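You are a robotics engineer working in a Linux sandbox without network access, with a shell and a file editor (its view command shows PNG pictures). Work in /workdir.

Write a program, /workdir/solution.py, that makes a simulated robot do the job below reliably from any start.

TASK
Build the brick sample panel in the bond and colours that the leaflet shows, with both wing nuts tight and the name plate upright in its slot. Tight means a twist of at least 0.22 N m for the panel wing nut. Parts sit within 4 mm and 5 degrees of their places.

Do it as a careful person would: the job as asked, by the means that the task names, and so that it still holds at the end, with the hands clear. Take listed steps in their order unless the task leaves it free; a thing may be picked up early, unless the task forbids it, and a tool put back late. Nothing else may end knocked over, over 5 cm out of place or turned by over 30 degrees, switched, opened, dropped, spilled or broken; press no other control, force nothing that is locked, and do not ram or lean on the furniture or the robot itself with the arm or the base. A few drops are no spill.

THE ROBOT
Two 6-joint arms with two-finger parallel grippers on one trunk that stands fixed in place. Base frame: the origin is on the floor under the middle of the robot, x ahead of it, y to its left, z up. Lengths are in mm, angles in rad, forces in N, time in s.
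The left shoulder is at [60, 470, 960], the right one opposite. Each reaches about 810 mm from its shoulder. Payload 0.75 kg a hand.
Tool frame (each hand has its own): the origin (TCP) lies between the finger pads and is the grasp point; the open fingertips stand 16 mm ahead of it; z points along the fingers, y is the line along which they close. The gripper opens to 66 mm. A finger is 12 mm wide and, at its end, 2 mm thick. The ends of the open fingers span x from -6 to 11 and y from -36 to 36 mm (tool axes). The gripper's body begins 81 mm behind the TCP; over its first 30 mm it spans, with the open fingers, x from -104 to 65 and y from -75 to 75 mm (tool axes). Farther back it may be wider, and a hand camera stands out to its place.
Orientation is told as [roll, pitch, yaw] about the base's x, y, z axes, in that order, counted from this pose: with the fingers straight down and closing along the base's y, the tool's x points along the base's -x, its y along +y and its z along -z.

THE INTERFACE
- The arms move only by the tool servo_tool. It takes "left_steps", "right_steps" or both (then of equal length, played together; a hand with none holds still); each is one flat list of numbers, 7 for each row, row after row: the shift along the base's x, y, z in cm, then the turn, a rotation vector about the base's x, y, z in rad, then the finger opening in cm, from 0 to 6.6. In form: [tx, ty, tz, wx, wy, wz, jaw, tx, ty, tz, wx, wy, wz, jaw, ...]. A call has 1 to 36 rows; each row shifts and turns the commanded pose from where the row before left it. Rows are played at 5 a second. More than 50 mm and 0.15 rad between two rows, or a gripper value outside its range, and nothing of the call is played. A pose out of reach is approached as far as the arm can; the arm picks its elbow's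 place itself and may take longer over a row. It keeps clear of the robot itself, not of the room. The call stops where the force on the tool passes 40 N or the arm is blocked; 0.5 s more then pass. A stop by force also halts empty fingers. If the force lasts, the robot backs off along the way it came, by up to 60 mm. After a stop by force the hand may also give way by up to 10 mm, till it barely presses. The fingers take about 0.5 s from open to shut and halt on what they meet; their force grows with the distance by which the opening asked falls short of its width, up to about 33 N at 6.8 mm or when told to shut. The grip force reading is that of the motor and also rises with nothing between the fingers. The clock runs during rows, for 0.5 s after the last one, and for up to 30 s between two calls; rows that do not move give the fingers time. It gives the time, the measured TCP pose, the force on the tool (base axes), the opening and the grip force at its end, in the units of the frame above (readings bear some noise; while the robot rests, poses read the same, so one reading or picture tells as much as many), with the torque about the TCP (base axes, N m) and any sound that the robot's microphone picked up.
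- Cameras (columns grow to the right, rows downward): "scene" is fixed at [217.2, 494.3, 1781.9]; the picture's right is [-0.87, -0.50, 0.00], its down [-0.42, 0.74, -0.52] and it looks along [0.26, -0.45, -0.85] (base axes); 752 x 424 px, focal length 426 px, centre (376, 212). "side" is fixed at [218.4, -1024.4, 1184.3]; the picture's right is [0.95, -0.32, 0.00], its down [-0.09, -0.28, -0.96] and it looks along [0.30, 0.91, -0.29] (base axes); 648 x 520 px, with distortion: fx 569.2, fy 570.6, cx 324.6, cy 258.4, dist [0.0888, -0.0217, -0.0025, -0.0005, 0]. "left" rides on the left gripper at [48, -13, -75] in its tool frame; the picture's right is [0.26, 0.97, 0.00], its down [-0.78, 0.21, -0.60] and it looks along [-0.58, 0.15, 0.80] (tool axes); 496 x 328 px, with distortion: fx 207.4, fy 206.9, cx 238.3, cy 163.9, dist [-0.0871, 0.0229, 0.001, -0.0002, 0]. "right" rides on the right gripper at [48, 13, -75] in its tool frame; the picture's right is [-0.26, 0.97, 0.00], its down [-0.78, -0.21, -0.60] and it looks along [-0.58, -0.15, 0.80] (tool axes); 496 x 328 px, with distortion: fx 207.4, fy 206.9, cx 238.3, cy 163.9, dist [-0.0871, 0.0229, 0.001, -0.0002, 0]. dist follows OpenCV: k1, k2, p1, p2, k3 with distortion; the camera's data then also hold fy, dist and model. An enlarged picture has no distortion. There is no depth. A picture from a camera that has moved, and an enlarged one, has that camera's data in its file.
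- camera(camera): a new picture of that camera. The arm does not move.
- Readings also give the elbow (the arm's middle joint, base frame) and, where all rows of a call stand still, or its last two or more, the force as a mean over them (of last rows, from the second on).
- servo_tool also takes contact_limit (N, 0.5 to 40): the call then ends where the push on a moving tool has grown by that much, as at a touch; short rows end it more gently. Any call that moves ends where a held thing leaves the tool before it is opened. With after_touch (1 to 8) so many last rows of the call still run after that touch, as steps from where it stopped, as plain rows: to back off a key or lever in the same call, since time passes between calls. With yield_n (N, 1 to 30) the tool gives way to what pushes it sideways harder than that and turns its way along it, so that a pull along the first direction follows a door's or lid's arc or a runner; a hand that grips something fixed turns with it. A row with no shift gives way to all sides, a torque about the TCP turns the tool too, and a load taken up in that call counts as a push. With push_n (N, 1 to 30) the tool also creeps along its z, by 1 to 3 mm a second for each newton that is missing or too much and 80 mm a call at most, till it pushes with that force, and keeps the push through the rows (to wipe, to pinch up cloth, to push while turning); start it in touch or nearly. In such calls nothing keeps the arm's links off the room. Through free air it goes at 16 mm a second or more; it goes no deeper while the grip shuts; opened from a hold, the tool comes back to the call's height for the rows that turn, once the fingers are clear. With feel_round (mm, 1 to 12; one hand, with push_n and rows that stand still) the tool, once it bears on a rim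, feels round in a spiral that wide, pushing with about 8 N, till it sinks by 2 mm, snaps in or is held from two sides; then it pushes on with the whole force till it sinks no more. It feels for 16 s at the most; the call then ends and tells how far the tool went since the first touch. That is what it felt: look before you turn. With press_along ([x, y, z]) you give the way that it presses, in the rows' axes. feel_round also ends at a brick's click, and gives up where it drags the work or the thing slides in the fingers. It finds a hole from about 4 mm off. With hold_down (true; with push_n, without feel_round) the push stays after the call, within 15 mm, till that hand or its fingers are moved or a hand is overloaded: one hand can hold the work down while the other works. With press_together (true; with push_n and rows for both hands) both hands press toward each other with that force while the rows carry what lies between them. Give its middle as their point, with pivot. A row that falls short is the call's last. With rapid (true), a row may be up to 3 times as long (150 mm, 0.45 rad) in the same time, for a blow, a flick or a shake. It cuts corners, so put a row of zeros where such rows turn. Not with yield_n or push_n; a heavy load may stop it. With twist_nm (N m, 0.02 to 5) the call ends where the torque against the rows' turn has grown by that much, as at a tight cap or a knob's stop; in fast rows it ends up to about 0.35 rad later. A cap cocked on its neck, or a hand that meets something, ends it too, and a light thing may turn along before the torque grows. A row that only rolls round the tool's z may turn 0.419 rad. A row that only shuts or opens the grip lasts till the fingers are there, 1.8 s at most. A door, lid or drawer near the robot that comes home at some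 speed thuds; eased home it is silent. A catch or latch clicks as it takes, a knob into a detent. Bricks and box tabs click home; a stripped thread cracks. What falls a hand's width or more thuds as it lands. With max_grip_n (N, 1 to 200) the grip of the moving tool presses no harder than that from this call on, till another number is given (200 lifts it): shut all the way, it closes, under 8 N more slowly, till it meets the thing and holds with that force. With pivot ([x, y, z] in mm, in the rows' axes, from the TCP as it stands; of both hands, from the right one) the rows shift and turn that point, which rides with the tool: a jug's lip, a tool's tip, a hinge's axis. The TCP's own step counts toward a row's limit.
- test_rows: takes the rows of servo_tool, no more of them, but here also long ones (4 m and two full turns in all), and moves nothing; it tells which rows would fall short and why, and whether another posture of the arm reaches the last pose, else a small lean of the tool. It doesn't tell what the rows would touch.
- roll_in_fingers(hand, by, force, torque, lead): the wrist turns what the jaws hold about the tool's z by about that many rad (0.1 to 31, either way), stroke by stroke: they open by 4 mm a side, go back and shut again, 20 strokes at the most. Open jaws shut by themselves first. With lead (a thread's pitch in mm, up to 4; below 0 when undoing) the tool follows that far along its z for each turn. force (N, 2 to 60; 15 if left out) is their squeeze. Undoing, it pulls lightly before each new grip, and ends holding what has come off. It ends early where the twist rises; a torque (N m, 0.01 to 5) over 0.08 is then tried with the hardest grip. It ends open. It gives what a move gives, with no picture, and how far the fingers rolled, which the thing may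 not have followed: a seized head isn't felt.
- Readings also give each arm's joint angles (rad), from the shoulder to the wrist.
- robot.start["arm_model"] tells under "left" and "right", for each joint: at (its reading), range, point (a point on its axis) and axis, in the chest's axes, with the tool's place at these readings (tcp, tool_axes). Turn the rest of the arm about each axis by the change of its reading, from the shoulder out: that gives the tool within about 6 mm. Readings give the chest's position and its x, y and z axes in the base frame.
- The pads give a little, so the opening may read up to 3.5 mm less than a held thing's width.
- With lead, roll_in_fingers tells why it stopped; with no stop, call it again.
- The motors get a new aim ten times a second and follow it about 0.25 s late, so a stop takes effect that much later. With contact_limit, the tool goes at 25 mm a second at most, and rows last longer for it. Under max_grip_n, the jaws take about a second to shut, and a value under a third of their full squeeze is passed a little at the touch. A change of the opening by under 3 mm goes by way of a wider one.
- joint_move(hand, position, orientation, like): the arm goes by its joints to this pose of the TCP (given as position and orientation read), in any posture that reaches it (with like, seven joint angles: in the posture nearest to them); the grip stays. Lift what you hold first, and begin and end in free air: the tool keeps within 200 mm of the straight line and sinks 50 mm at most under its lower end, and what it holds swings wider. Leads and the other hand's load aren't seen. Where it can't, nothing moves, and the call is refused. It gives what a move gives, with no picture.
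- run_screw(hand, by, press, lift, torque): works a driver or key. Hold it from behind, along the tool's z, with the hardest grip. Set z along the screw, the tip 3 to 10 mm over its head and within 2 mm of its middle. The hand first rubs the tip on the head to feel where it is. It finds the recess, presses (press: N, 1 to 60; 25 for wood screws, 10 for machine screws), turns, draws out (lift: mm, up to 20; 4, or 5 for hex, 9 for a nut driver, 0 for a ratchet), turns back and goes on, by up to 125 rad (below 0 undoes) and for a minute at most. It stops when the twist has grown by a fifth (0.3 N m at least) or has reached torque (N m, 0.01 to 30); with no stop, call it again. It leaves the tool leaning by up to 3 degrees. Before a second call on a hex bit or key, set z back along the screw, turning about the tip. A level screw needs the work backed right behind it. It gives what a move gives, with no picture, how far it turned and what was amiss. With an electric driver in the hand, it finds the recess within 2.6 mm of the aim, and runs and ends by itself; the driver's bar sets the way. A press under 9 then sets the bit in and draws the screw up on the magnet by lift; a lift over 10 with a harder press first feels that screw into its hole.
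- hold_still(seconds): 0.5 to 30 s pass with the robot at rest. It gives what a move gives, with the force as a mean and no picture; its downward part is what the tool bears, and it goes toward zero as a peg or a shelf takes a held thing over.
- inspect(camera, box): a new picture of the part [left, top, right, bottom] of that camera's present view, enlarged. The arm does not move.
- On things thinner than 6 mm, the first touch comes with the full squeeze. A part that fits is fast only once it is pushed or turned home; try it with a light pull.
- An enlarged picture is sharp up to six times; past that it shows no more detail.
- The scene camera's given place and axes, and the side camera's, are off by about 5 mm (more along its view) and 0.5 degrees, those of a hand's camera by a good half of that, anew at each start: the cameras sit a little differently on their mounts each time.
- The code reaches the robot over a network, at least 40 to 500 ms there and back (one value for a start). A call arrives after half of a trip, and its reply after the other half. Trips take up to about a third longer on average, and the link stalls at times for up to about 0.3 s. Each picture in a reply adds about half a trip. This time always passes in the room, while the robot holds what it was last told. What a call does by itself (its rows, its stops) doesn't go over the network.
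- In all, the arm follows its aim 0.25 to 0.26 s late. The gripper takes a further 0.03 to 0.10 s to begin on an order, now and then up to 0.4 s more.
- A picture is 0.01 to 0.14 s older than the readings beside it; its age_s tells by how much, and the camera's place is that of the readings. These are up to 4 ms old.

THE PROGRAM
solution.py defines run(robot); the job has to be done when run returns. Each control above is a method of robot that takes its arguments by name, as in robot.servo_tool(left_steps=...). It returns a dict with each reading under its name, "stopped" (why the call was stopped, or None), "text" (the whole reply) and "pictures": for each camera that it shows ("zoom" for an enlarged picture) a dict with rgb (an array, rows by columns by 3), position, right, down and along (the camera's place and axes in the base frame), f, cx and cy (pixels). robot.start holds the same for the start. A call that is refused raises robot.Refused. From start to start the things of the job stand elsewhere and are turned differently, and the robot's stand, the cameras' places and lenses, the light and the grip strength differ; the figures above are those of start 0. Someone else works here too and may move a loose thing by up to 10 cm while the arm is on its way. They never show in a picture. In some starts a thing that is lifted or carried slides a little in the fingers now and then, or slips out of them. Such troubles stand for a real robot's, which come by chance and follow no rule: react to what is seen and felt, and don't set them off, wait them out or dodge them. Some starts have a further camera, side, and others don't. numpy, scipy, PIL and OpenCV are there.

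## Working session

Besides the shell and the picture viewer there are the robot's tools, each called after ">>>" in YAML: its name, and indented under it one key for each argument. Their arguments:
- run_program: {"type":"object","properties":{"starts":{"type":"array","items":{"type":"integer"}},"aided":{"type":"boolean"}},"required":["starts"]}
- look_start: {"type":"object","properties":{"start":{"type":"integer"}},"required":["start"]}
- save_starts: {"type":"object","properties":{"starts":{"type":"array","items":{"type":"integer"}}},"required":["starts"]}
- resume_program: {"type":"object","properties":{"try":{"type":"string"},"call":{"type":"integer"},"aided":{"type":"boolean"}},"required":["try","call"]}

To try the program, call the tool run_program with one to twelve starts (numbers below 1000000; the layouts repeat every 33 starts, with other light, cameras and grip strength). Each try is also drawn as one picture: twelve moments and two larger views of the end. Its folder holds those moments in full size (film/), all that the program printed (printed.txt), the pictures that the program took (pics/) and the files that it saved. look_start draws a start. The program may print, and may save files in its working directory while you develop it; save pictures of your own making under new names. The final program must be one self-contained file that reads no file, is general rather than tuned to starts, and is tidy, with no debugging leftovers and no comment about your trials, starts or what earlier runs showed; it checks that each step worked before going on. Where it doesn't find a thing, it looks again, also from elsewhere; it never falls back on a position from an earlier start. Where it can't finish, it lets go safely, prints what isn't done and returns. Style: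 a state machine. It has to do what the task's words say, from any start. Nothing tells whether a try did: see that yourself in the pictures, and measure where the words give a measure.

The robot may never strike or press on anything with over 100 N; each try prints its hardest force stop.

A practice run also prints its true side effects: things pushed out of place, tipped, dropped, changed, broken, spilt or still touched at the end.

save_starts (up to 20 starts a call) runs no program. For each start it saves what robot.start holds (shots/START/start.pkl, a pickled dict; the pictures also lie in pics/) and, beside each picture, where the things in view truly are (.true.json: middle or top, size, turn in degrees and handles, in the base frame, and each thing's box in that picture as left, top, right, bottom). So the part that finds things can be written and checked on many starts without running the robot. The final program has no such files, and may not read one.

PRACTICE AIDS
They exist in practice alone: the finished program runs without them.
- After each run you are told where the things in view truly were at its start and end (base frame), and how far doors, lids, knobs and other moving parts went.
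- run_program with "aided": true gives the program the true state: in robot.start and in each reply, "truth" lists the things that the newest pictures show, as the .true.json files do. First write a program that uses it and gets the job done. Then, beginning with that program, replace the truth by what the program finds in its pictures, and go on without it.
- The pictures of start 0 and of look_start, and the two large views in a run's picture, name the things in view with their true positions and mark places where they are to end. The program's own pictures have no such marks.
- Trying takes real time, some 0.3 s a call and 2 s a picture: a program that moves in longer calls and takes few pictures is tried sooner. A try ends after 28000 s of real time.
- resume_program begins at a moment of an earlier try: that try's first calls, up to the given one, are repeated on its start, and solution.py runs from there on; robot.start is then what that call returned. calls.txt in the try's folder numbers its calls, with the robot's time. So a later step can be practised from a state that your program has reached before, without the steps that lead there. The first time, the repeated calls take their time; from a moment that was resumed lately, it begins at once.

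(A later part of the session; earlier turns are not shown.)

```bash
cd /workdir; cat src/60_moves* src/62_survey* src/65_handling* src/68_step*
```

```text
# Poses and looks that the skills share
def pointing(azimuth,lean,roll=0.):
    """The tool's axes when it leans from straight down toward an azimuth; without roll it closes level, its camera below."""
    return rz(azimuth)@ry(-lean)@DOWN@rz(roll)
def tool_with(R,local,point):
    """The tool pose with axes R that has this point of the tool's frame at a point of the base frame."""
    return frame(R,point-R@np.array(local,float))
def back(T,distance): return T@frame(p=-distance*EZ)
FINGERTIP=np.array([(TIP_X0+TIP_X1)/2,0,TIP_Z])
def shows(hand,T,points):
    """How badly a shut hand at tool pose T sees these points: the share that is hidden or near the picture's rim."""
    lens,eye=hand.world.lenses[hand.name],T@hand.camera.local
    around=(np.reshape(points,(-1,1,3))+np.vstack([10*np.eye(3),-10*np.eye(3)])).reshape(-1,3); rays=around-eye[:3,3]
    scene=[(finger.shape,T) for finger in hand.fingers]+[(body.shape,body.pose) for body in hand.world.things]
    hidden=cast(scene,eye[:3,3],rays)[0]<1-40/norm(rays)
    return np.mean(hidden|~lens.inside(lens.project(eye,around),20))
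def viewpoint(hand,points,wish,keep_off):
    """A clear tool pose with the camera near the place wish and with a free view of these points."""
    random,options,rated,room=np.random.default_rng(2),[],[],hand.clearance(0)
    for _ in range(600):
        eye=wish+random.normal(0,random.uniform(5,60),3); sight=unit(np.reshape(points,(-1,3)).mean(0)-eye)
        R=pointing(np.arctan2(sight[1],sight[0])+random.normal(0,0.5),np.arccos(-sight[2])+random.normal(0,0.5),random.normal(0,0.5)+random.choice([0,1.57,-1.57]))
        T=tool_with(R,hand.camera.local[:3,3],eye)
        q=hand.joints_for(T) if (R@hand.camera.local[:3,2])@sight>0.8 else None
        if q is not None: options.append((norm(eye-wish)/50+0.5*np.abs(q-hand.q).max()+2*max(0,0.35-q[4]),len(options),T,q))
    for cost,_,T,q in sorted(options):
        if rated and cost>min(rated)[0]: break
        cost+=6*shows(hand,T,points)
        if (not rated or cost<min(rated)[0]) and room(q)>25 and not in_the_way(hand,keep_off,q): rated.append((cost,len(rated),T))
    if not rated: raise Trouble(f'the {hand.name} hand finds no place to look from')
    return min(rated)[2]
def azimuth_to(hand,point):
    d=point-shoulder(hand.side); return np.arctan2(d[1],d[0])
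def middle_of(thing): return apply(thing.pose,thing.shape.middle)
def home(hand): return frame(pointing(-0.5*hand.side,0.3,-hand.side*np.pi/2+0.5*hand.side),[330,350*hand.side,1030])
def parked(hand):
    """A pose in which the arm hides none of the table from the scene camera."""
    return frame(pointing(-0.8*hand.side,1.,0.6*hand.side),[185,170*hand.side,1035])
def at_home(hand): return norm(hand.pose[:3,3]-home(hand)[:3,3])<20
def in_the_way(hand,postures,q=None):
    own=hand.filling()(hand.q if q is None else q)
    return any(room_between(own,balls)<30 for balls in postures)
def room_needed(hand,poses,bare=False): return [hand.filling(None,bare)(q) for q in map(hand.joints_for,poses) if q is not None]
def make_room(hand,poses):
    """Sends the other hand home if it is near these poses."""
    if in_the_way(hand.other,room_needed(hand,poses)): hand.other.travel(home(hand.other))
def watch(hand,points,wish,keep_off):
    """Brings a hand's camera near the place wish, with a free view of these points, unless it is as good as there."""
    if norm(hand.camera.pose[:3,3]-wish)>100 or hand.jaw or shows(hand,hand.pose,points)>0.15 or in_the_way(hand,keep_off):
        hand.travel(viewpoint(hand,points,wish,keep_off),0)
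# Finding the things of the job, at the start and whenever one is not where it was
STOCK=collections.Counter(('base','leaflet','plate','nut','nut')+('rail',)*len(COURSES)+sum(COURSES,()))
def missing(world): return STOCK-collections.Counter(thing.kind for thing in world.things)
def family(kind): return kind.split()[0]
def hue_due(kind): return dict(base='grey',leaflet='grey',rail='grey',plate='yellow',nut='yellow').get(family(kind),kind.split()[-1])
def resting_poses(kind,fallen):
    """The poses in which a thing may rest on the table, as at the base frame's origin."""
    high=shape_of(kind).high; most=0.6 if kind in ('base','leaflet') else np.pi/2
    rests=[np.eye(4)]*(kind!='plate')+[frame(ry(np.pi/2),high[0]*EZ)]*(fallen and family(kind) in ('full','half','plate'))
    return [place(0,0,TABLE_Z,yaw)@rest for rest in rests for yaw in np.linspace(-most,most,int(2*most*high[1]/4.5)+1,endpoint=False)]
def within(thing,point,axes=slice(3)):
    at=apply(inverse(thing.pose),point); return ((at>thing.shape.low)&(at<thing.shape.high))[axes].all()
def has_room(world,shape,pose):
    """Whether a model in this pose would be on the table and hardly reach into the known things."""
    middle,spared=apply(pose,shape.middle),[thing for thing in world.things if thing.kind in ('table','holder')]
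    if not within(world.table,pose[:3,3],slice(2)): return False
    if not len(shape.balls): return True
    if any(within(thing,middle) for thing in world.things if thing not in spared): return False
    planes=world.obstacles(spared); outside=(planes[:,:,:3]@apply(pose,shape.balls[:,:3]).T+planes[:,:,3:]).max(1)
    return (shape.balls[:,3]-outside).max()<6
def spot(world,name,view,fallen):
    """Searches a picture for the things that are missing, the large ones first, and adds those that it shows."""
    eye=world.cameras[name].pose; grid=apply(world.table.pose,np.mgrid[-360:260:20,-600:601:20,0:1].reshape(3,-1).T)
    grid=grid[view.inside(view.project(eye,grid))&((grid-eye[:3,3])@eye[:3,2]>0),:2]; found=[]
    if len(grid)<20: return
    search=Search(view,eye,grid.min(0),grid.max(0))
    def rate(model,pose):
        scene=world.scene()+[(shape_of(model),pose)]
        hue=hue_of(view,eye,scene,len(scene)-1) if has_room(world,*scene[-1]) else None
        kind=next((kind for kind in missing(world) if family(kind)==family(model) and hue_due(kind)==hue),None)
        if kind is None: return 0,None,pose
        scene[-1]=shape_of(kind if ' ' in kind else model),pose
        score,match,pose=agreement(view,eye,scene,len(scene)-1,lying(2,120/shape_of(model).high[1],pose))
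        return score*(match>0.3),kind,pose
    for model in ('base','leaflet','rail','full buff','half buff','plate in holder','plate','nut'):
        def wanted(): return family(model) in map(family,missing(world))
        poses=resting_poses(model,fallen)
        rated=[rate(model,pose) for pose in search.candidates(shape_of(model),poses,80)] if wanted() and poses else []
        while wanted():
            rated=sorted((entry for entry in rated if entry[0]>2),key=lambda entry:-entry[0])
            if not rated: break
            score,kind,pose=rate(model,rated.pop(0)[2])
            if score<=2: continue
            if rated and score<0.9*rated[0][0]: rated.append((score,kind,pose)); continue
            score,kind,pose=max((rate(model,slid) for slid in slides(pose,min(100,0.6*shape_of(model).high[1]))),key=lambda entry:entry[0])
            if score>2: found+=take_in(world,kind,model,pose,name,view); dbg.say('found',kind,pose[:3,3],yaw_of(pose)/DEG,score)
    if found: world.learn(name,view,found)
def slides(pose,reach):
    """A pose, and others up to reach from it along the thing's length, where only its ends tell them apart."""
    return [pose@place(0,y,0) for y in sorted(np.arange(-(reach//6),reach//6+1)*6,key=abs)]
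def take_in(world,kind,model,pose,name,view):
    if model=='plate in holder':
        world.things=[thing for thing in world.things if thing.kind!='holder']
        holder=world.add_seen(model,pose,name,view); holder.kind='holder'
        return [holder,world.add(kind,frame(p=HOLDER_FLOOR*EZ),doubt_of((0.4,0.7,0.2),(0.1,2,0.4)),holder)]
    thing=world.add_seen(kind,pose,name,view)
    if kind=='base': world.base=thing; world.table.parent,world.table.offset=thing,np.eye(4)
    return [thing]
def loose(world,kinds):
    """The things of these kinds that are neither built in nor held."""
    holders=[thing for thing in world.things if thing.kind=='holder']
    return [thing for thing in world.things if thing.kind in kinds and thing is not world.base and (thing.parent is None or thing.parent in holders)]
def review(world,name,view,fallen):
    """Learns from a picture and searches it for the things that are missing or that it does not bear out."""
    if world.learn(name,view)<0.4 and name!='scene' and world.base is not None: return
    doubtful=[thing for thing in loose(world,STOCK) if thing.match is not None and thing.match<0.27]
    hues=[hue_of(view,world.cameras[name].pose,world.scene(),world.things.index(thing)) for thing in doubtful]
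    dbg.say('doubtful',*[(thing.kind,f'{thing.match:.2f}',hue) for thing,hue in zip(doubtful,hues)])
    world.things=[thing for thing in world.things if thing not in doubtful]
    if missing(world): spot(world,name,view,fallen)
    for thing,hue in zip(doubtful,hues):
        if hue in (None,hue_due(thing.kind)) and missing(world)[thing.kind]: world.things.append(thing)
def survey(world):
    """Looks over the table with the scene camera, and with the hands' cameras at the start and while something is missing."""
    first=world.base is None
    for name in ('right','left'): world.hands[name].travel(parked(world.hands[name]),0)
    review(world,'scene',world.mosaic(list(itertools.product((310,830),(-570,530),(TABLE_Z,TABLE_Z+60))),1.3),not first)
    for name,x,y in (('left',480,300),('left',660,300),('right',500,-420),('right',560,-100)):
        if first or missing(world):
            hand=world.hands[name]; points=[[x+dx,y+dy,TABLE_Z+20] for dx in (-150,0,150) for dy in (-110,110)]
            hand.travel(viewpoint(hand,points,[min(x-130,420),0.9*y,1150],[]),0); review(world,name,world.picture(name),not first)
    dbg.say('missing',dict(missing(world)))
    if world.base is None: raise Trouble("the panel's base is not found")
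# Picking things up, putting them down and passing them on. A grip is the tool's pose in the thing's frame.
LIFT,BERTH=70.,11.
MASS={'full':0.42,'half':0.21,'rail':0.25,'plate':0.03,'nut':0.03}
def top_grip(height,depth,tilt,camera_side,along=0.):
    """A grip that closes across a thing from above, tilted along it."""
    return tool_with(rx(tilt)@rz(-camera_side*np.pi/2)@DOWN,FINGERTIP,np.array([0,along,height-depth]))
def closing_axis(grip): return int(np.argmax(np.abs(grip[:3,1])*[2,1,1]))
def width_in(thing,grip): return (thing.shape.high-thing.shape.low)[closing_axis(grip)]
def skew_of(grip): return np.arccos(min(1,abs(grip[closing_axis(grip),1])))
def pad_cover(thing,grip):
    """The least and the greatest y, in the tool's frame, of what lies of a thing between the pads."""
    grid=np.meshgrid(*(np.linspace(a,b,int((b-a)/1.5)+2) for a,b in zip(thing.shape.low,thing.shape.high)),sparse=True)
    x,y,z=(sum(row[axis]*grid[axis] for axis in range(3))+row[3] for row in inverse(grip)[:3])
    covered=y[(z<TIP_Z+2)&(np.abs(x-FINGERTIP[0])<7.4+0.17*(TIP_Z-z))]
    return (covered.min(),covered.max()) if len(covered) else (0.,0.)
def jaw_for(thing,grip):
    if skew_of(grip)<4*DEG: return min(OPEN,width_in(thing,grip)+14)
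    return min(OPEN,2*np.abs(pad_cover(thing,grip)).max()+8)
def pad_doubt(grip,shift,turn):
    """The doubt of a held thing that may have slid along the pads and turned on them by so much."""
    across=np.arange(3)==closing_axis(grip)
    return doubt_of(np.where(across,0.3,shift),np.where(across,turn,0.7))
def shut_on(hand,thing,grip):
    """Shuts the fingers on a thing, which rides with the hand from now on; the pads square it up as far as friction lets them."""
    hand.grip(0); dbg.state(hand,'shut')
    width,skew=width_in(thing,grip),skew_of(grip)
    if not 0.85*width-2<hand.gap<(width+20*np.sin(skew))/np.cos(skew)+2.5: raise Trouble(f'the {thing.kind} is not between the fingers')
    local=inverse(hand.pose)@thing.pose; normal=local[:3,closing_axis(grip)]*np.sign(local[1,closing_axis(grip)])
    turn=unit(np.cross(normal,EY))*np.arccos(min(1,normal[1])); poses=[]
    far_edge=apply(local,thing.shape.high*[1,0,1]+apply(grip,FINGERTIP)*EY)
    for part in np.linspace(1,0,1 if skew<4*DEG or width<5 else 2+int(skew/(8*DEG))):
        held=turned(local,rotation(part*turn),far_edge)
        poses.append(shifted(held,-np.mean(pad_cover(thing,inverse(held)))*EY))
    thing.put(hand.pose@poses[0],pad_doubt(grip,1.2+10*skew,1.2),hand); hand.load=MASS[family(thing.kind)]
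    return poses
def has_lost(hand): return hand.held is not None and hand.gap<0.4*width_in(hand.held,inverse(hand.held.local))
def let_go(hand,pose,doubt,parent=None):
    hand.held.put(pose,doubt,parent); hand.load=0.
def room_to_pick(hand,thing,pose,grip,lift=LIFT):
    T=pose@grip; return hand.room_at([T,back(T,30),back(T,60),shifted(T,lift*EZ)],jaw_for(thing,grip),[thing],berth=BERTH)
def rated_grips(hand,thing,pose,grips):
    """Those of the grips in which a thing can be picked up from a pose, with their costs; the best first."""
    rooms=[room_to_pick(hand,thing,pose,grip) for grip in grips]
    return sorted([(0.5*rank-min(room,2),grip) for rank,(room,grip) in enumerate(zip(rooms,grips)) if room>-4],key=lambda rated:rated[0])
def skew_grip(hand,thing):
    """For a thing that is too far or too hemmed in for a square grip: the least skew one that hooks its far top edge, or None."""
    high,mass=thing.shape.high,MASS[family(thing.kind)]; aside=min(high[1]-6,15/mass)
    def grip_of(v,camera_side):
        tilt,tip,twist,along=v; R=rz(twist)@ry(-tip)@top_grip(0,0,tilt,camera_side)[:3,:3]
        grip=tool_with(R,FINGERTIP-(8+max(0,high[2]/8-10*tip))*EZ,high*[1,0,1]+along*EY)
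        return grip@frame(p=np.mean(pad_cover(thing,grip))*EY)
    def cost(v,camera_side):
        grip=grip_of(v,camera_side); T=thing.pose@grip; beyond=norm(back(T,WRIST_TO_TCP)[:3,3]-shoulder(hand.side))-592
        room=hand.room_at([T,back(T,35)],jaw_for(thing,grip),[thing],0.3,BERTH) if beyond<8 else -np.inf
        return 0.1*np.arccos(abs(grip[0,1]))/DEG+0.05*mass*abs(v[3])+0.1*abs(v[0])+0.2*max(0,beyond)-np.clip(room,-30,4)
    limits=[(-1.1,1.1),(0,0.95),np.array([-1,1])*min(0.5,26/high[1]),(-aside,aside)]
    found=[(differential_evolution(cost,limits,(side,),maxiter=22,popsize=9,seed=1,polish=False),side) for side in (1,-1)]
    best,side=min(found,key=lambda result:result[0].fun); dbg.say('skew',best.x*[57,57,57,1],side,best.fun)
    return grip_of(best.x,side) if best.fun<8 else None
def pick(hand,thing,grip,way_out=()):
    """Picks a thing up; way_out holds shifts that first free it from where it sits."""
    world=hand.world
    def target(distance=0): return back(thing.pose@grip,distance)
    make_room(hand,[target(),target(80)]); dbg.say('pick',thing.kind,hand.name,thing.pose[:3,3],'z',grip[:3,2],'skew',skew_of(grip)/DEG)
    hand.travel(target(60),jaw_for(thing,grip)); confirm(hand,thing); dbg.true(thing,'seen')
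    hand.move(target(30),step=25); world.look(hand.name); hand.settle(target(30),tolerance=1.2)
    hand.move(target(),step=15); hand.settle(target(),tolerance=1.5,tries=1); dbg.say('miss',difference(target(),hand.pose)[:3])
    poses=shut_on(hand,thing,grip)
    if way_out: hand.move(*(shifted(hand.pose,shift) for shift in way_out),step=5,touch=True); dbg.state(hand,'out')
    for _ in range(3):
        why=hand.move(lifted(hand) if skew_of(grip)<25*DEG else back(hand.pose,60),step=20)
        if has_lost(hand): raise Trouble(f'the {thing.kind} has left the fingers')
        if not why: break
    else: raise Trouble(why)
    if len(poses)>1:
        views={hand.name:world.picture(hand.name),'scene':world.picture('scene',middle_of(thing),2*thing.shape.high[1]+80)}
        world.locate(thing,[hand.pose@pose for pose in poses],doubt_of((2,2,4),4),views); dbg.true(thing,'skew held'); dbg.say('skew',skew_of(inverse(thing.local))/DEG,thing.match)
def lifted(hand):
    """The tool's pose straight above, or a little nearer where the arm would be stretched too far."""
    toward=unit((shoulder(hand.side)-hand.pose[:3,3])*[1,1,0])
    poses=[shifted(hand.pose,LIFT*EZ+nearer*toward) for nearer in range(0,30,3)]
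    return next((T for T in poses if (q:=hand.joints_for(T)) is not None and hand.allows(q,JOINT_MARGIN/2)),poses[-1])
def confirm(hand,thing):
    """Makes sure, from the hand that hovers over it, that a thing still is where it was."""
    world=hand.world; view=world.picture(hand.name); reach=0 if thing.kind=='rail' else min(30,0.6*thing.shape.high[1])
    world.locate(thing,slides(thing.pose,reach),lying(1.5,0.7,thing.pose),{hand.name:view})
    hue=hue_of(view,hand.camera.pose,world.scene(),world.things.index(thing)); dbg.say('confirm',thing.match,hue)
    if thing.match>(0.15 if hue in (None,hue_due(thing.kind)) else 0.3): return
    world.look('scene',middle_of(thing),2*thing.shape.high[1]+80); dbg.say('second look',thing.match)
    if (thing.match or 0)<0.4:
        world.things.remove(thing)
        raise Trouble(f'the {thing.kind} is not where it was')
def is_free(planes,thing,pose,room):
    """Whether a thing in this pose would have so much room to the solids with these planes."""
    balls=thing.shape.balls; outside=(planes[:,:,:3]@apply(pose,balls[:,:3]).T+planes[:,:,3:]).max(1)
    return (outside-balls[:,3]).min()>room
def free_spots(hand,thing):
    """Poses in which a thing would stand on the table clear of all others, those between the arms first."""
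    world=hand.world; planes=world.obstacles([thing,world.table]); edge=apply(world.table.pose,world.table.shape.low)[0]
    spots=sorted(itertools.product(edge+np.arange(30,270,10),range(-400,381,20)),key=lambda spot:np.hypot(spot[0]-400,spot[1]))
    return (pose for pose in (place(x,y,TABLE_Z) for x,y in spots) if is_free(planes,thing,pose,14))
def can_put(hand,thing,grip,spot):
    return hand.room_at([spot@grip,back(spot@grip,50),shifted(spot@grip,40*EZ)],jaw_for(thing,grip),[thing],berth=BERTH)>-2
def put_down(hand,spot):
    world,thing=hand.world,hand.held
    def at(height): return shifted(spot,height*EZ)@inverse(thing.local)
    make_room(hand,[at(0),at(80)]); hand.travel(at(25)); thing.loosen(pad_doubt(inverse(thing.local),2,2))
    world.look(hand.name); world.look('scene',spot[:3,3],1.2*thing.shape.high[1]*2+100); dbg.true(thing,'to put')
    hand.settle(at(12),tolerance=1.5,tries=2); hand.move(at(2),at(-2.5),step=6,touch=True)
    jaw=jaw_for(thing,inverse(thing.local)); let_go(hand,place(*thing.pose[:2,3],TABLE_Z,yaw_of(thing.pose)),lying(2,1))
    hand.grip(jaw); hand.move(back(hand.pose,50),step=20,touch=True); world.look(hand.name); dbg.true(thing,'put')
def set_aside(hand,suits):
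    """Puts the held thing down on a free spot, if it can be on one that suits."""
    thing=hand.held; spots=[spot for spot in itertools.islice(free_spots(hand,thing),80) if can_put(hand,thing,inverse(thing.local),spot)]
    if not spots: raise Trouble(f'there is no place to put the {thing.kind} down')
    put_down(hand,next(filter(suits,spots),spots[0]))
def fetch(hand,things,grips,any_grips):
    """Gets one of the things into a hand in one of the grips. If none lies right for that, one is first set down where it does."""
    for _ in range(3):
        ways=[(*rated,thing) for thing in things for rated in rated_grips(hand,thing,thing.pose,grips)]
        if ways:
            _,grip,thing=min(ways,key=lambda way:way[0])
            pick(hand,thing,grip)
            return thing
        giver,thing,grip=way_to_bring(hand.world,things,any_grips); pick(giver,thing,grip)
        set_aside(giver,lambda spot:rated_grips(hand,thing,spot,grips))
        if giver is not hand: giver.travel(home(giver))
    raise Trouble(f'no {things[0].kind} comes within reach of the {hand.name} hand')
def way_to_bring(world,things,any_grips):
    """A hand, one of the things and a grip with which it can be brought to a free spot between the arms."""
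    pairs=sorted(itertools.product(world.hands.values(),things),key=lambda pair:norm(pair[1].pose[:3,3]-shoulder(pair[0].side)))
    for hand,thing in pairs:
        spots=list(itertools.islice(free_spots(hand,thing),3))
        for _,grip in rated_grips(hand,thing,thing.pose,any_grips(hand)):
            if any(can_put(hand,thing,grip,spot) for spot in spots): return hand,thing,grip
    for hand,thing in pairs[:2]:
        grip=skew_grip(hand,thing)
        if grip is not None: return hand,thing,grip
    raise Trouble(f'no {things[0].kind} can be reached')
def hand_over(giver,spot,grip):
    """The giver shows what it holds at the pose spot, and the other hand takes it in this grip."""
    world,taker,thing=giver.world,giver.other,giver.held; given=inverse(thing.local)
    def target(distance=0): return back(thing.pose@grip,distance)
    jaw=jaw_for(thing,grip)+12; taker.travel(back(spot@grip,110),jaw); giver.travel(spot@given); taker.move(target(70)); thing.loosen(pad_doubt(given,2,1.5))
    world.look(giver.name); world.look(taker.name); world.look('scene',middle_of(thing),2*thing.shape.high[1]+60); dbg.true(thing,'shown')
    taker.move(target(35)); world.look(taker.name); taker.settle(target(35),tolerance=1.2)
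    taker.move(target(),step=15); taker.settle(target(),tolerance=1.5,tries=2); dbg.say('miss',difference(target(),taker.pose)[:3]); world.look(giver.name)
    shut_on(taker,thing,grip); giver.load=0.; thing.loosen(doubt_of(0.5,1.2))
    giver.grip(jaw_for(thing,given)+5); giver.move(back(giver.pose,60),step=20); world.look(giver.name); world.look(taker.name); dbg.true(thing,'taken')
# What all steps of the job have in common
class Step:
    """A part is fetched, fitted and checked; one that does not sit right is mended."""
    def __init__(self,world,kind,name):
        self.world,self.kind,self.name=world,kind,name
        self.hand=self.part=None; self.mends=self.troubles=0; self.below=[]
    def stock(self):
        things=loose(self.world,[self.kind])
        if not things: raise Trouble(f'no {self.kind} is found')
        return things
    def look(self):
        """Looks at the part's place with the other hand's camera, enlarged, and with the own; the better match counts."""
        self.world.look(self.hand.other.name,*self.focus()); match=self.part.match or 0
        self.world.look(self.hand.name); self.part.match=max(match,self.part.match or 0)
    def find(self,least_match=0.3):
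        """Looks for the fitted part, if need be again from nearby; one that is not seen near its place is forgotten."""
        self.look()
        if self.part.match<least_match:
            middle=self.focus()[0]; watch(self.hand.other,middle,middle+[-190,-100*self.hand.side,120],[])
            self.part.loosen(doubt_of(4,(2,10,2))); self.look()
        if self.part.match<least_match: self.forget()
    def forget(self):
        self.world.things.remove(self.part)
        raise Trouble(f'{self.name} is not in its place')
    def misfit(self):
        """How far the middle of the part is from its place, and how far the part is turned."""
        seat=self.seat(); turn=difference(seat,self.part.pose)[3:]
        return middle_of(self.part)-apply(seat,self.part.shape.middle),turn
    def passable(self):
        """Whether the part is within the job's limits, though it did not pass the stricter check."""
        shift,turn=self.misfit()
        return norm(shift)<4.5 and norm(turn)<5.5*DEG
    def mend(self): """Without a remedy of its own, a step is only checked again."""
```

```bash
cd /workdir; cat src/70_slips* src/72_rails* src/74_plate*
```

```text
# Laying a slip. The panel is too far away to set one down upright: it lands leaning, with its near lower edge
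# against the near lip, and the near finger then stands it up.
SLIP_DEPTH,SLIP_JAW,RAISING_JAW,HOVER,ENTRY=15.,34.,28.,66.,-6.
def leaning(seat,lean,x,y=0.,z=0.):
    """A slip's pose when it leans toward the robot and has its near lower edge at x, y, z from its seat."""
    return seat@frame(ry(-lean),(x,y,z))@frame(p=SLIP_THICK/2*EX)
def raising(seat,grip,lean,more):
    """Tool poses and openings with which the near fingertip stands a leaning slip up, while the tool leans more."""
    corner=np.array([TIP_X0 if grip[2,0]>0 else TIP_X1,0,TIP_Z]); _,y,z=apply(grip,corner); poses=[]
    parts=np.array([0,0.1,0.25,0.45,0.65,0.85,1]); jaws=np.interp(parts,[0,0.45],[SLIP_THICK+1,RAISING_JAW])
    for part,jaw in zip(parts,jaws):
        R=(leaning(seat,lean+more*part,0)@grip)[:3,:3]; height=z+(SLIP_HEIGHT-12-z)*part
        point=apply(leaning(seat,lean*(1-part)+2*DEG*part,-10.5),[-SLIP_THICK/2,y,height])
        poses.append(tool_with(R,corner-np.sign(grip[0,1])*jaw/2*EY,point))
    return poses,jaws
def way_to_lay(hand,seat,grip,least=0.):
    """The least lean at which a slip in this grip can be landed, the lean for coming in, and the tool's further lean."""
    def clear(lean,x,z): return hand.room_at([leaning(seat,lean,x,0,z)@grip],SLIP_THICK+4)>5
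    def stands(lean,more):
        steps,_=raising(seat,grip,lean,more)
        return hand.room_at([steps[3],steps[-1],back(steps[-1],35)],SLIP_JAW)>4
    for lean in np.arange(12,49,2)*DEG:
        if lean>=least and clear(lean-DEG,ENTRY-1,0) and clear(lean,ENTRY-1,0) and clear(lean,-12,-2):
            high=next((lean+extra for extra in np.arange(0,25,2)*DEG if all(clear(lean+extra*part,ENTRY-1,HOVER*part) for part in (1,0.65,0.3))),None)
            more=next((more for more in np.arange(0,17,4)*DEG if stands(lean,more)),None)
            if high is not None and more is not None: return lean,high,more
    return None
def slip_grips(hand,most=70):
    return [top_grip(SLIP_HEIGHT,SLIP_DEPTH,-hand.side*tilt,-hand.side*camera_side) for tilt in np.arange(0,most+1,10)*DEG for camera_side in (1,-1)]
def grips_to_lay(hand,seat):
    """Grips in which a slip can be laid on its seat, the best first, and the least lean that they need."""
    rated=[]
    for number,grip in enumerate(slip_grips(hand,50)):
        way=way_to_lay(hand,seat,grip)
        if way: rated.append((np.dot(way,[1,0.2,0.2])+0.12*abs(grip[1,2])+4*DEG*(number%2),number,way[0],grip))
    return [grip for *_,grip in sorted(rated)],min([lean for _,_,lean,_ in rated],default=np.inf)
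def course_floor(course): return CHANNEL_FLOOR+course*(SLIP_HEIGHT+WEB)

class SlipStep(Step):
    """A course is laid from the left; each slip is slid against the one before it, and the last comes down along its rod."""
    def __init__(self,world,course,number):
        kinds=COURSES[course]; lengths=[2*shape_of(kind).high[1] for kind in kinds]
        super().__init__(world,kinds[number],f'the {kinds[number]} slip {number+1} of course {course+1}')
        self.z,self.last=course_floor(course),number==len(kinds)-1; self.grip=self.way=self.thuds=None; self.least_lean=0.
        self.y,self.toward,self.aside=ROD_Y-4-sum(lengths[:number])-lengths[number]/2,1,4+2*number
        if self.last: self.y,self.toward,self.aside=4-ROD_Y+lengths[number]/2,-1,-2
    def seat(self): return self.world.base.pose@place(0,self.y,self.z)
    def fetch(self):
        things=self.stock(); options=[]
        for hand in self.world.hands.values():
            grips,lean=grips_to_lay(hand,self.seat()); at_hand=any(thing.pose[1,3]*hand.side>0 for thing in things)
            options.append((lean-8*DEG*at_hand,hand.side,hand,grips)); dbg.say(hand.name,'lean',lean/DEG)
        *_,self.hand,grips=min(options)
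        if not grips: raise Trouble(f'the place of {self.name} cannot be reached')
        self.part=fetch(self.hand,things,grips,slip_grips)
    def plan(self):
        self.grip=inverse(self.part.local); self.way=way_to_lay(self.hand,self.seat(),self.grip,self.least_lean)
        if self.way is None: raise Trouble(f'the {self.kind} slip cannot be laid in this grip')
        dbg.say('lean',np.array(self.way)/DEG)
    def at(self,x,y,z):
        """The tool's pose when the slip's near lower edge is at x, z from the seat and y beyond it."""
        return leaning(self.seat(),np.interp(z,[0,HOVER],self.way[:2]),x,self.toward*y,z)@inverse(self.part.local)
    def edge(self):
        """The x, y and z of both ends of the slip's near lower edge."""
        ends=[[-SLIP_THICK/2,y,0] for y in (self.part.shape.low[1],self.part.shape.high[1])]
        return apply(inverse(self.seat())@self.part.pose,ends).T
    def focus(self): return apply(self.seat(),[-15,0,40]),1.2*FULL
    def watch(self,poses):
        middle,end=self.focus()[0],self.part.shape.high[1]
        points=middle+[[0,y,z] for y in (-end,0,end) for z in (0,60)]
        watch(self.hand.other,points,middle+[-190,-170*self.hand.side,150],room_needed(self.hand,poses))
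    def fit(self):
        hand=self.hand; self.plan(); self.watch([self.at(ENTRY,0,z) for z in (0,72,140)])
        hand.travel(self.at(ENTRY,-max(self.aside,3),HOVER+4)); self.part.loosen(pad_doubt(inverse(self.part.local),2,1.5)); self.look(); dbg.true(self.part,'hover')
        self.plan(); self.enter(); hand.move(self.at(ENTRY,-self.aside,9),step=15,touch=True)
        self.look(); dbg.true(self.part,'low'); dbg.say('edge',self.edge()); self.land(); self.stand_up()
    def enter(self):
        """Lowers the slip beside its neighbour; the last of a course has to find its gap."""
        hand=self.hand
        for attempt in range(4):
            hand.settle(self.at(ENTRY,-max(self.aside,1),HOVER),tolerance=1.2,tries=2)
            if not self.last: return
            hand.move(*(self.at(ENTRY,attempt-self.aside,z) for z in (HOVER-2,SLIP_HEIGHT-18)),step=9,touch=True)
            self.part.loosen(pad_doubt(inverse(self.part.local),1,1.5)); self.world.look(hand.other.name); dbg.say('gap',self.edge())
            if self.edge()[2].max()<SLIP_HEIGHT-7: return
        raise Trouble(f'the {self.kind} slip does not go into its gap')
    def land(self):
        """Sets the near lower edge down in the channel and draws it against the near lip; over the lip it is lifted again."""
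        hand=self.hand; ahead,pull,depth,way_in=0,11,4,[self.at(ENTRY,3,7),self.at(ENTRY-1,2,-3)]
        for _ in range(7):
            why=hand.move(*way_in,self.at(ahead-pull,2,-depth),step=4,touch=True,landing=True)
            x,_,z=self.edge(); way_in=[]; dbg.say('landed',self.edge(),ahead,depth,pull)
            if x.min()<-12.5 or x.min()<-11.5 and z.mean()>1.7:
                ahead,pull,depth=min(ahead-10.5-x.min(),5),11,4
                hand.move(self.at(x.mean(),-1,12),step=6,touch=True); hand.settle(self.at(ENTRY,-1,12),tolerance=1.5,tries=2)
                self.part.loosen(pad_doubt(inverse(self.part.local),1,1.5)); self.look(); way_in=[self.at(ENTRY+ahead/2,2,z) for z in (7,-3)]
            elif why or x.min()>-6.5 and hand.reading('force')[0]>20: break
            elif z.mean()>1.7: depth,pull=depth+2,pull+0.8*(x.max()>-8)
            elif x.max()>-9: pull+=1.2
            else: return
        if x.min()<-12.5 or x.max()>-7 or z.mean()>3:
            self.least_lean=min(self.way[0]+7*DEG,30*DEG); hand.move(self.at(x.mean(),-1,20),step=8,touch=True)
            raise Trouble(f'the {self.kind} slip does not go into the channel')
    def stand_up(self):
        hand=self.hand; self.thuds=self.world.thuds; lean,_,more=self.way; steps,_=raising(self.seat(),inverse(self.part.local),lean,more)
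        let_go(hand,self.seat(),doubt_of((2,1.5,1),(0.3,6,0.4)),self.world.base)
        here=hand.pose; ahead=shifted(here,2*here[:3,1]*np.sign(here[0,1]))
        hand.play([hand.joints_for(T) for T in (here,here,ahead,ahead)],[0,24,24,24],touch=True)
        hand.play([hand.joints_for(T) for T in steps[2:]],[RAISING_JAW+1]*5,touch=True)
        hand.move(back(hand.pose,35),step=15,jaw=SLIP_JAW)
    def check(self):
        self.find(0.3 if self.world.thuds==self.thuds else 0.5); shift,turn=self.misfit(); dbg.true(self.part,'stood'); dbg.say('rel',shift,turn/DEG,self.part.match)
        return (np.abs(shift)<[2.5,3,1.8]).all() and norm(turn)<3.5*DEG and (self.last or shift[1]>-1.8)
    def mend(self):
        """The far finger tips the slip back between the fingers, and it is lifted a little and landed anew."""
        hand,slip,seat,grip=self.hand,self.part,self.seat(),self.grip; along=self.misfit()[0][1]; lean,_,more=self.way
        behind=tool_with((leaning(seat,lean+more,0)@grip)[:3,:3],FINGERTIP+np.sign(grip[0,1])*21*EY,apply(slip.pose,[17,0,50]))
        held=leaning(seat,lean+4*DEG,-9.5,along); deep=back(held@grip,-7); self.watch([behind,back(behind,60)])
        hand.travel(back(behind,25),42,ignore=[slip]); hand.settle(back(behind,25),tolerance=1.5,tries=2); hand.move(behind,step=10)
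        poses=between(behind,deep,4,1); hand.play([hand.joints_for(T) for T in poses],np.linspace(40,24,len(poses)),touch=True)
        hand.move(held@grip,step=4,touch=True); hand.grip(0)
        if hand.gap<SLIP_THICK/2: self.forget()
        slip.put(hand.pose@inverse(grip),doubt_of(1,1)); shut_on(hand,slip,grip)
        slip.loosen(pad_doubt(grip,2,1.5)); hand.move(self.at(ENTRY,-2,12)); self.look(); dbg.true(slip,'again'); self.land(); self.stand_up()
# Threading a rail. One hand lifts it from the table, the other takes it over from the front, with
# a level tool, sets one hole after the other on its rod and lets it down.
RAIL_HEIGHT=WEB+2*LIP
HOLES=np.array([[0,ROD_Y,LIP],[0,-ROD_Y,LIP]])
ROD_TIPS=np.array([[0,ROD_Y,ROD_TOP],[0,-ROD_Y,ROD_TOP]])
def rail_grips(hand,places):
    """Grips from above, at these distances from the middle toward the hand's side."""
    return [top_grip(RAIL_HEIGHT,RAIL_HEIGHT-1-5.4*np.sin(tilt),-hand.side*tilt,-hand.side*camera_side,along*hand.side)
        for along in places for tilt in np.array([30,40,45,20,10])*DEG for camera_side in (1,-1)]
def draw_near(giver,rail,grips):
    """Draws a rail over the table, by a fingertip in its channel, till the giver can pick it up in one of the grips."""
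    world=giver.world; planes=world.obstacles([rail,world.table])
    def moved(distance): return rail.pose@place(-distance,0,0)
    def at(x,z): return tool_with(pointing(0.7*azimuth_to(hand,rail.pose[:3,3]),lean),[TIP_X1,0,TIP_Z],apply(rail.pose,[x,0,LIP+WEB+z]))
    free=itertools.takewhile(lambda distance:is_free(planes,rail,moved(distance),5),range(30,171,15))
    distance=next((distance for distance in free if rated_grips(giver,rail,moved(distance-20),grips)),None)
    if distance is None: return
    for hand,lean in itertools.product((giver,giver.other),np.arange(25,51,5)*DEG):
        if hand.room_at([at(3,40),at(3,3),at(-9-distance,3),at(-distance,40)],0,[rail],berth=BERTH)>3: break
    else: return
    make_room(hand,[at(3,40),at(-distance,40)]); hand.travel(at(3,40),0); confirm(hand,rail); hand.settle(at(3,12),tolerance=1.5,tries=2); dbg.say('pick','DRAW',hand.name,distance,lean/DEG)
    hand.move(at(3,-3),at(-9-distance,-3),at(-6-distance,0),step=12,touch=True); dbg.state(hand,'drawn'); hand.move(at(-distance,40),step=15)
    poses=[moved(part) for part in np.arange(distance,-4,-5)]; rail.put(poses[0],lying(2,1))
    views={hand.name:world.picture(hand.name),'scene':world.picture('scene',middle_of(rail),RAIL_LENGTH)}
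    world.locate(rail,poses,lying(3,2),views); dbg.true(rail,'drawn')
def front_grip(hand,depth):
    return tool_with(pointing(-20*DEG*hand.side,np.pi/2,hand.side*np.pi/2),FINGERTIP,np.array([depth-RAIL_WIDTH/2,-2*hand.side,RAIL_HEIGHT/2]))
def over_rods(base,offsets):
    """A rail's pose when its left and right holes lie at these offsets from the rods' tips."""
    left,right=ROD_TIPS+offsets; y=unit(left-right)
    return base.pose@tool_with(axes(EZ-y*y[2],y),HOLES[0],left)
def hole_offsets(base,rail): return apply(inverse(base.pose)@rail.pose,HOLES)-ROD_TIPS
def stirring(attempt):
    """Level shifts along a spiral out and back, wider at each attempt, that help a hole down the tip of its rod."""
    parts=np.linspace(0,1,19)[1:] if attempt else []
    return [(1.5+0.5*attempt)*np.sin(np.pi*part)*rz(6*np.pi*part+attempt)[0] for part in parts]
def thread(hand,seat,deep):
    """Puts the held rail on the rods, the far hole first, and lets it drop on its seat; deep tells of a grip over its whole width."""
    world,rail,watcher=hand.world,hand.held,hand.other; far=int(hand.side>0); tips=apply(world.base.pose,ROD_TIPS)
    def offsets(at_far,at_near): return np.outer(np.roll([at_far,at_near],far),EZ)
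    def at(offsets): return over_rods(world.base,offsets)@inverse(held)
    def look(both):
        world.look(watcher.name,tips[far],130)
        if both: world.look('scene',tips[1-far],150)
        dbg.say('holes',hole_offsets(world.base,rail))
    held=rail.local; lowest=(inverse(world.base.pose)@seat())[2,3]+LIP-ROD_TOP+(40 if deep else 13)
    watch(watcher,tips,tips[far]+[-150,70*watcher.side,70],room_needed(hand,[hand.pose]+[shifted(at(offsets(10,24)),[x,0,0]) for x in (0,-60,-120)]))
    hand.travel(at(offsets(25,39))); rail.loosen(pad_doubt(inverse(held),1.5,1))
    for _ in range(2):
        look(True); held=rail.local; hand.settle(at(offsets(6,20)),apply(held,HOLES),0.8,3)
    for hole,aim in ((far,offsets(-7,9)),(1-far,np.maximum(offsets(-12,-9),lowest))):
        free=np.array([[1,1,0],[1,1,0]]) if hole==far else np.outer(np.arange(2)==hole,EX)
        for attempt in range(6):
            hand.move(at(aim),*(at(aim+free*shift) for shift in stirring(attempt)),step=4,turn=0.02,touch=True)
            rail.loosen(doubt_of(0.3,(1,0.4,0.2))); look(hole!=far); seen=hole_offsets(world.base,rail)[hole]
            if seen[2]<-3.5: break
            aim=aim-0.5*free*seen-(aim[:,2].mean()>max(lowest,-12))*offsets(2,4)
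        else: raise Trouble('a hole of the rail does not go on its rod')
    hand.move(at(offsets(lowest,lowest)),step=12,touch=True); dbg.state(hand,'low'); dbg.true(rail)
    let_go(hand,seat(),doubt_of((1,1,3),(0.6,2,0.2)),world.base); hand.send([hand.aim]*4,np.linspace(18,52 if deep else 19,4))
    here=shifted(hand.pose,-10*deep*EZ); hand.move(back(here,28),back(here,50),step=7,touch=True)

class RailStep(Step):
    def __init__(self,world,course,slips):
        super().__init__(world,'rail',f'the rail on course {course+1}'); self.below=slips
        self.z,self.deep=course_floor(course)+SLIP_HEIGHT-LIP,course<len(COURSES)-1
    def seat(self): return self.world.base.pose@place(0,0,self.z)
    def focus(self): return self.seat()[:3,3],RAIL_LENGTH
    def fetch(self):
        self.hand=self.world.hands['right' if self.seat()[1,3]<0 else 'left']; giver=self.hand.other
        rail,grips=min(self.stock(),key=lambda rail:rail.pose[0,3]),rail_grips(giver,[40])
        for _ in range(2):
            if not rated_grips(giver,rail,rail.pose,grips): draw_near(giver,rail,grips)
        self.part=fetch(giver,[rail],grips,lambda hand:rail_grips(hand,[0,25,50,70]))
        hand_over(giver,place(480,20*self.hand.side,960),front_grip(self.hand,RAIL_WIDTH+2 if self.deep else 11))
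    def fit(self): thread(self.hand,self.seat,self.deep)
    def check(self):
        self.find(); shift,turn=self.misfit(); dbg.true(self.part,'seated'); dbg.say('rel',shift,turn/DEG,self.part.match)
        return norm(shift)<3.5 and norm(turn)<4*DEG
# The name plate. The panel leaves no room for an upright hand, so the plate goes into the mouth of its slot
# leaning and with one corner first; the near finger then stands it up, and it drops in.
PLATE_DIP,FORK=4*DEG,14.
def plate_grips(hand,tilts,along,depth):
    return [top_grip(PLATE_HEIGHT,depth,-hand.side*tilt*DEG,-hand.side*camera_side,along*hand.side) for tilt in tilts for camera_side in (1,-1)]
def pick_from_holder(hand,plate):
    """Takes the plate with the least lean that reaches it, and draws it out along that lean."""
    for lean,upright in itertools.product(np.array([0,5,10,12,14,17])*DEG,plate_grips(hand,(30,25,35),36,10)):
        grip=turned(upright,ry(-lean),(PLATE_HEIGHT-6)*EZ); T=plate.pose@grip
        if hand.room_at([T,back(T,30),back(T,60),shifted(T,20*EZ)],jaw_for(plate,grip),[plate],0.3)>2:
            return pick(hand,plate,grip,[plate.pose[:3,:3]@[-(14+z)*np.tan(lean),0,z] for z in (2,18)])
    raise Trouble('the name plate cannot be reached')

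class PlateStep(Step):
    """The hand on the holder's side passes the plate to the other one, which reaches the slot better."""
    def __init__(self,world):
        super().__init__(world,'plate','the name plate'); self.lean=self.grip=None
    def seat(self): return self.world.base.pose@place(SLOT_X,0,FOOT_THICK)
    def leaning(self,lean,x,y,z,dip=0.):
        """The plate's pose when its near lower corner on the right is at x, y, z from the right end of the slot's mouth."""
        return self.seat()@frame(ry(-lean)@rx(dip),(x,y-SLOT_LENGTH/2,z+SLOT_TOP-FOOT_THICK))@frame(p=(PLATE_THICK/2,PLATE_LENGTH/2,0))
    def at(self,x,y,z,dip): return self.leaning(self.lean,x,y,z,dip)@inverse(self.part.local)
    def corners(self):
        """The x, y and z of both near lower corners, in the same measure."""
        ends=[[-PLATE_THICK/2,y,0] for y in (-PLATE_LENGTH/2,PLATE_LENGTH/2)]
        return (apply(inverse(self.seat())@self.part.pose,ends)-[0,-SLOT_LENGTH/2,SLOT_TOP-FOOT_THICK]).T
    def least_lean(self,grip):
        for lean in np.arange(14,37,2)*DEG:
            poses=[self.leaning(lean,*at)@grip for at in ((2,6,25,PLATE_DIP),(2,6,-4,PLATE_DIP),(-4,-2,-6),(FORK/2-3+34*np.sin(lean),1,-5))]
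            if self.hand.room_at(poses,FORK+4,[self.part])>3: return lean
        return np.inf
    def fetch(self):
        self.hand,self.part=self.world.hands['right'],self.stock()[0]; hand,giver,plate=self.hand,self.hand.other,self.part
        pick_from_holder(giver,plate); spot=frame(ry(-15*DEG),(450,0,850)); shown=room_needed(giver,[spot@inverse(plate.local)],True)
        def fits(grip): return all(room_between(own,balls)>4 for own in room_needed(hand,[spot@grip]) for balls in shown)
        hand_over(giver,spot,min(plate_grips(hand,(20,15,25,30),28,13),key=lambda grip:self.least_lean(grip)+(not fits(grip))))
    def focus(self): return apply(self.seat(),[0,0,30]),170
    def fit(self):
        hand=self.hand; self.lean=self.least_lean(inverse(self.part.local)); dbg.say('lean',self.lean/DEG)
        if self.lean==np.inf: raise Trouble('the name plate cannot be set in with this grip')
        middle=apply(self.seat(),[0,0,25]); points=middle+[[0,y,z] for y in (-50,0,50) for z in (0,40)]
        watch(hand.other,points,middle+[-130,130,110],room_needed(hand,[self.at(2,6,z,PLATE_DIP) for z in (0,60,120)]))
        hand.travel(self.at(2,6,25,PLATE_DIP))
        for _ in range(3):
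            self.part.loosen(pad_doubt(inverse(self.part.local),2,1.5)); self.look(); dbg.true(self.part,'hover')
            hand.settle(self.at(2,6,6,PLATE_DIP),tolerance=1,tries=3); self.look()
            if self.land(): return self.stand_up()
            hand.move(self.at(0,3,15,PLATE_DIP),step=6,touch=True)
        raise Trouble('the name plate does not go into its slot')
    def land(self):
        """Draws the low corner into the slot and against its end, and then lets the other corner down."""
        hand=self.hand
        hand.move(self.at(2,6,-3,PLATE_DIP),self.at(-4,6,-6,PLATE_DIP),step=3,touch=True); dbg.say('corner',self.corners()); dbg.state(hand)
        hand.move(self.at(-4,-4,-6,PLATE_DIP),step=3,touch=True); dbg.say('slid',self.corners()); dbg.state(hand)
        hand.move(self.at(-4,-3,-7,-0.5*DEG),step=3,turn=0.02,touch=True); dbg.say('level',self.corners()); dbg.state(hand)
        self.part.loosen(pad_doubt(inverse(self.part.local),1,1.5)); self.look(); x,_,z=self.corners(); dbg.say('seen',self.corners()); dbg.true(self.part)
        return z.max()<0.3 and x.min()>-5
    def fork(self,x,jaw):
        """The tool's pose with the tip of the near pad at x from the near face of the plate in its place."""
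        corner=np.array([TIP_X0 if self.grip[2,0]>0 else TIP_X1,0,TIP_Z]); R=(self.leaning(self.lean,0,0,0)@self.grip)[:3,:3]
        return tool_with(R,corner-np.sign(self.grip[0,1])*jaw/2*EY,apply(self.seat(),[x-PLATE_THICK/2,apply(self.grip,corner)[1],PLATE_HEIGHT-9]))
    def stand_up(self):
        hand=self.hand; self.grip=inverse(self.part.local); here=hand.pose; ahead=shifted(here,3*here[:3,1]*np.sign(here[0,1]))
        let_go(hand,self.seat(),doubt_of((1,1,2),(1.5,5,0.5)),self.world.base)
        hand.play([hand.joints_for(T) for T in (here,ahead,ahead)],[5,FORK,FORK],touch=True)
        hand.move(self.fork(0,FORK),step=3,touch=True); dbg.say('miss',difference(self.fork(0,FORK),hand.pose)[:3])
        hand.move(back(hand.pose,35),step=12,touch=True)
    def check(self):
        self.find(); shift,turn=self.misfit(); dbg.true(self.part,'stood'); dbg.say('rel',shift,turn/DEG,self.part.match)
        return norm(shift)<3 and norm(turn)<3.5*DEG
```

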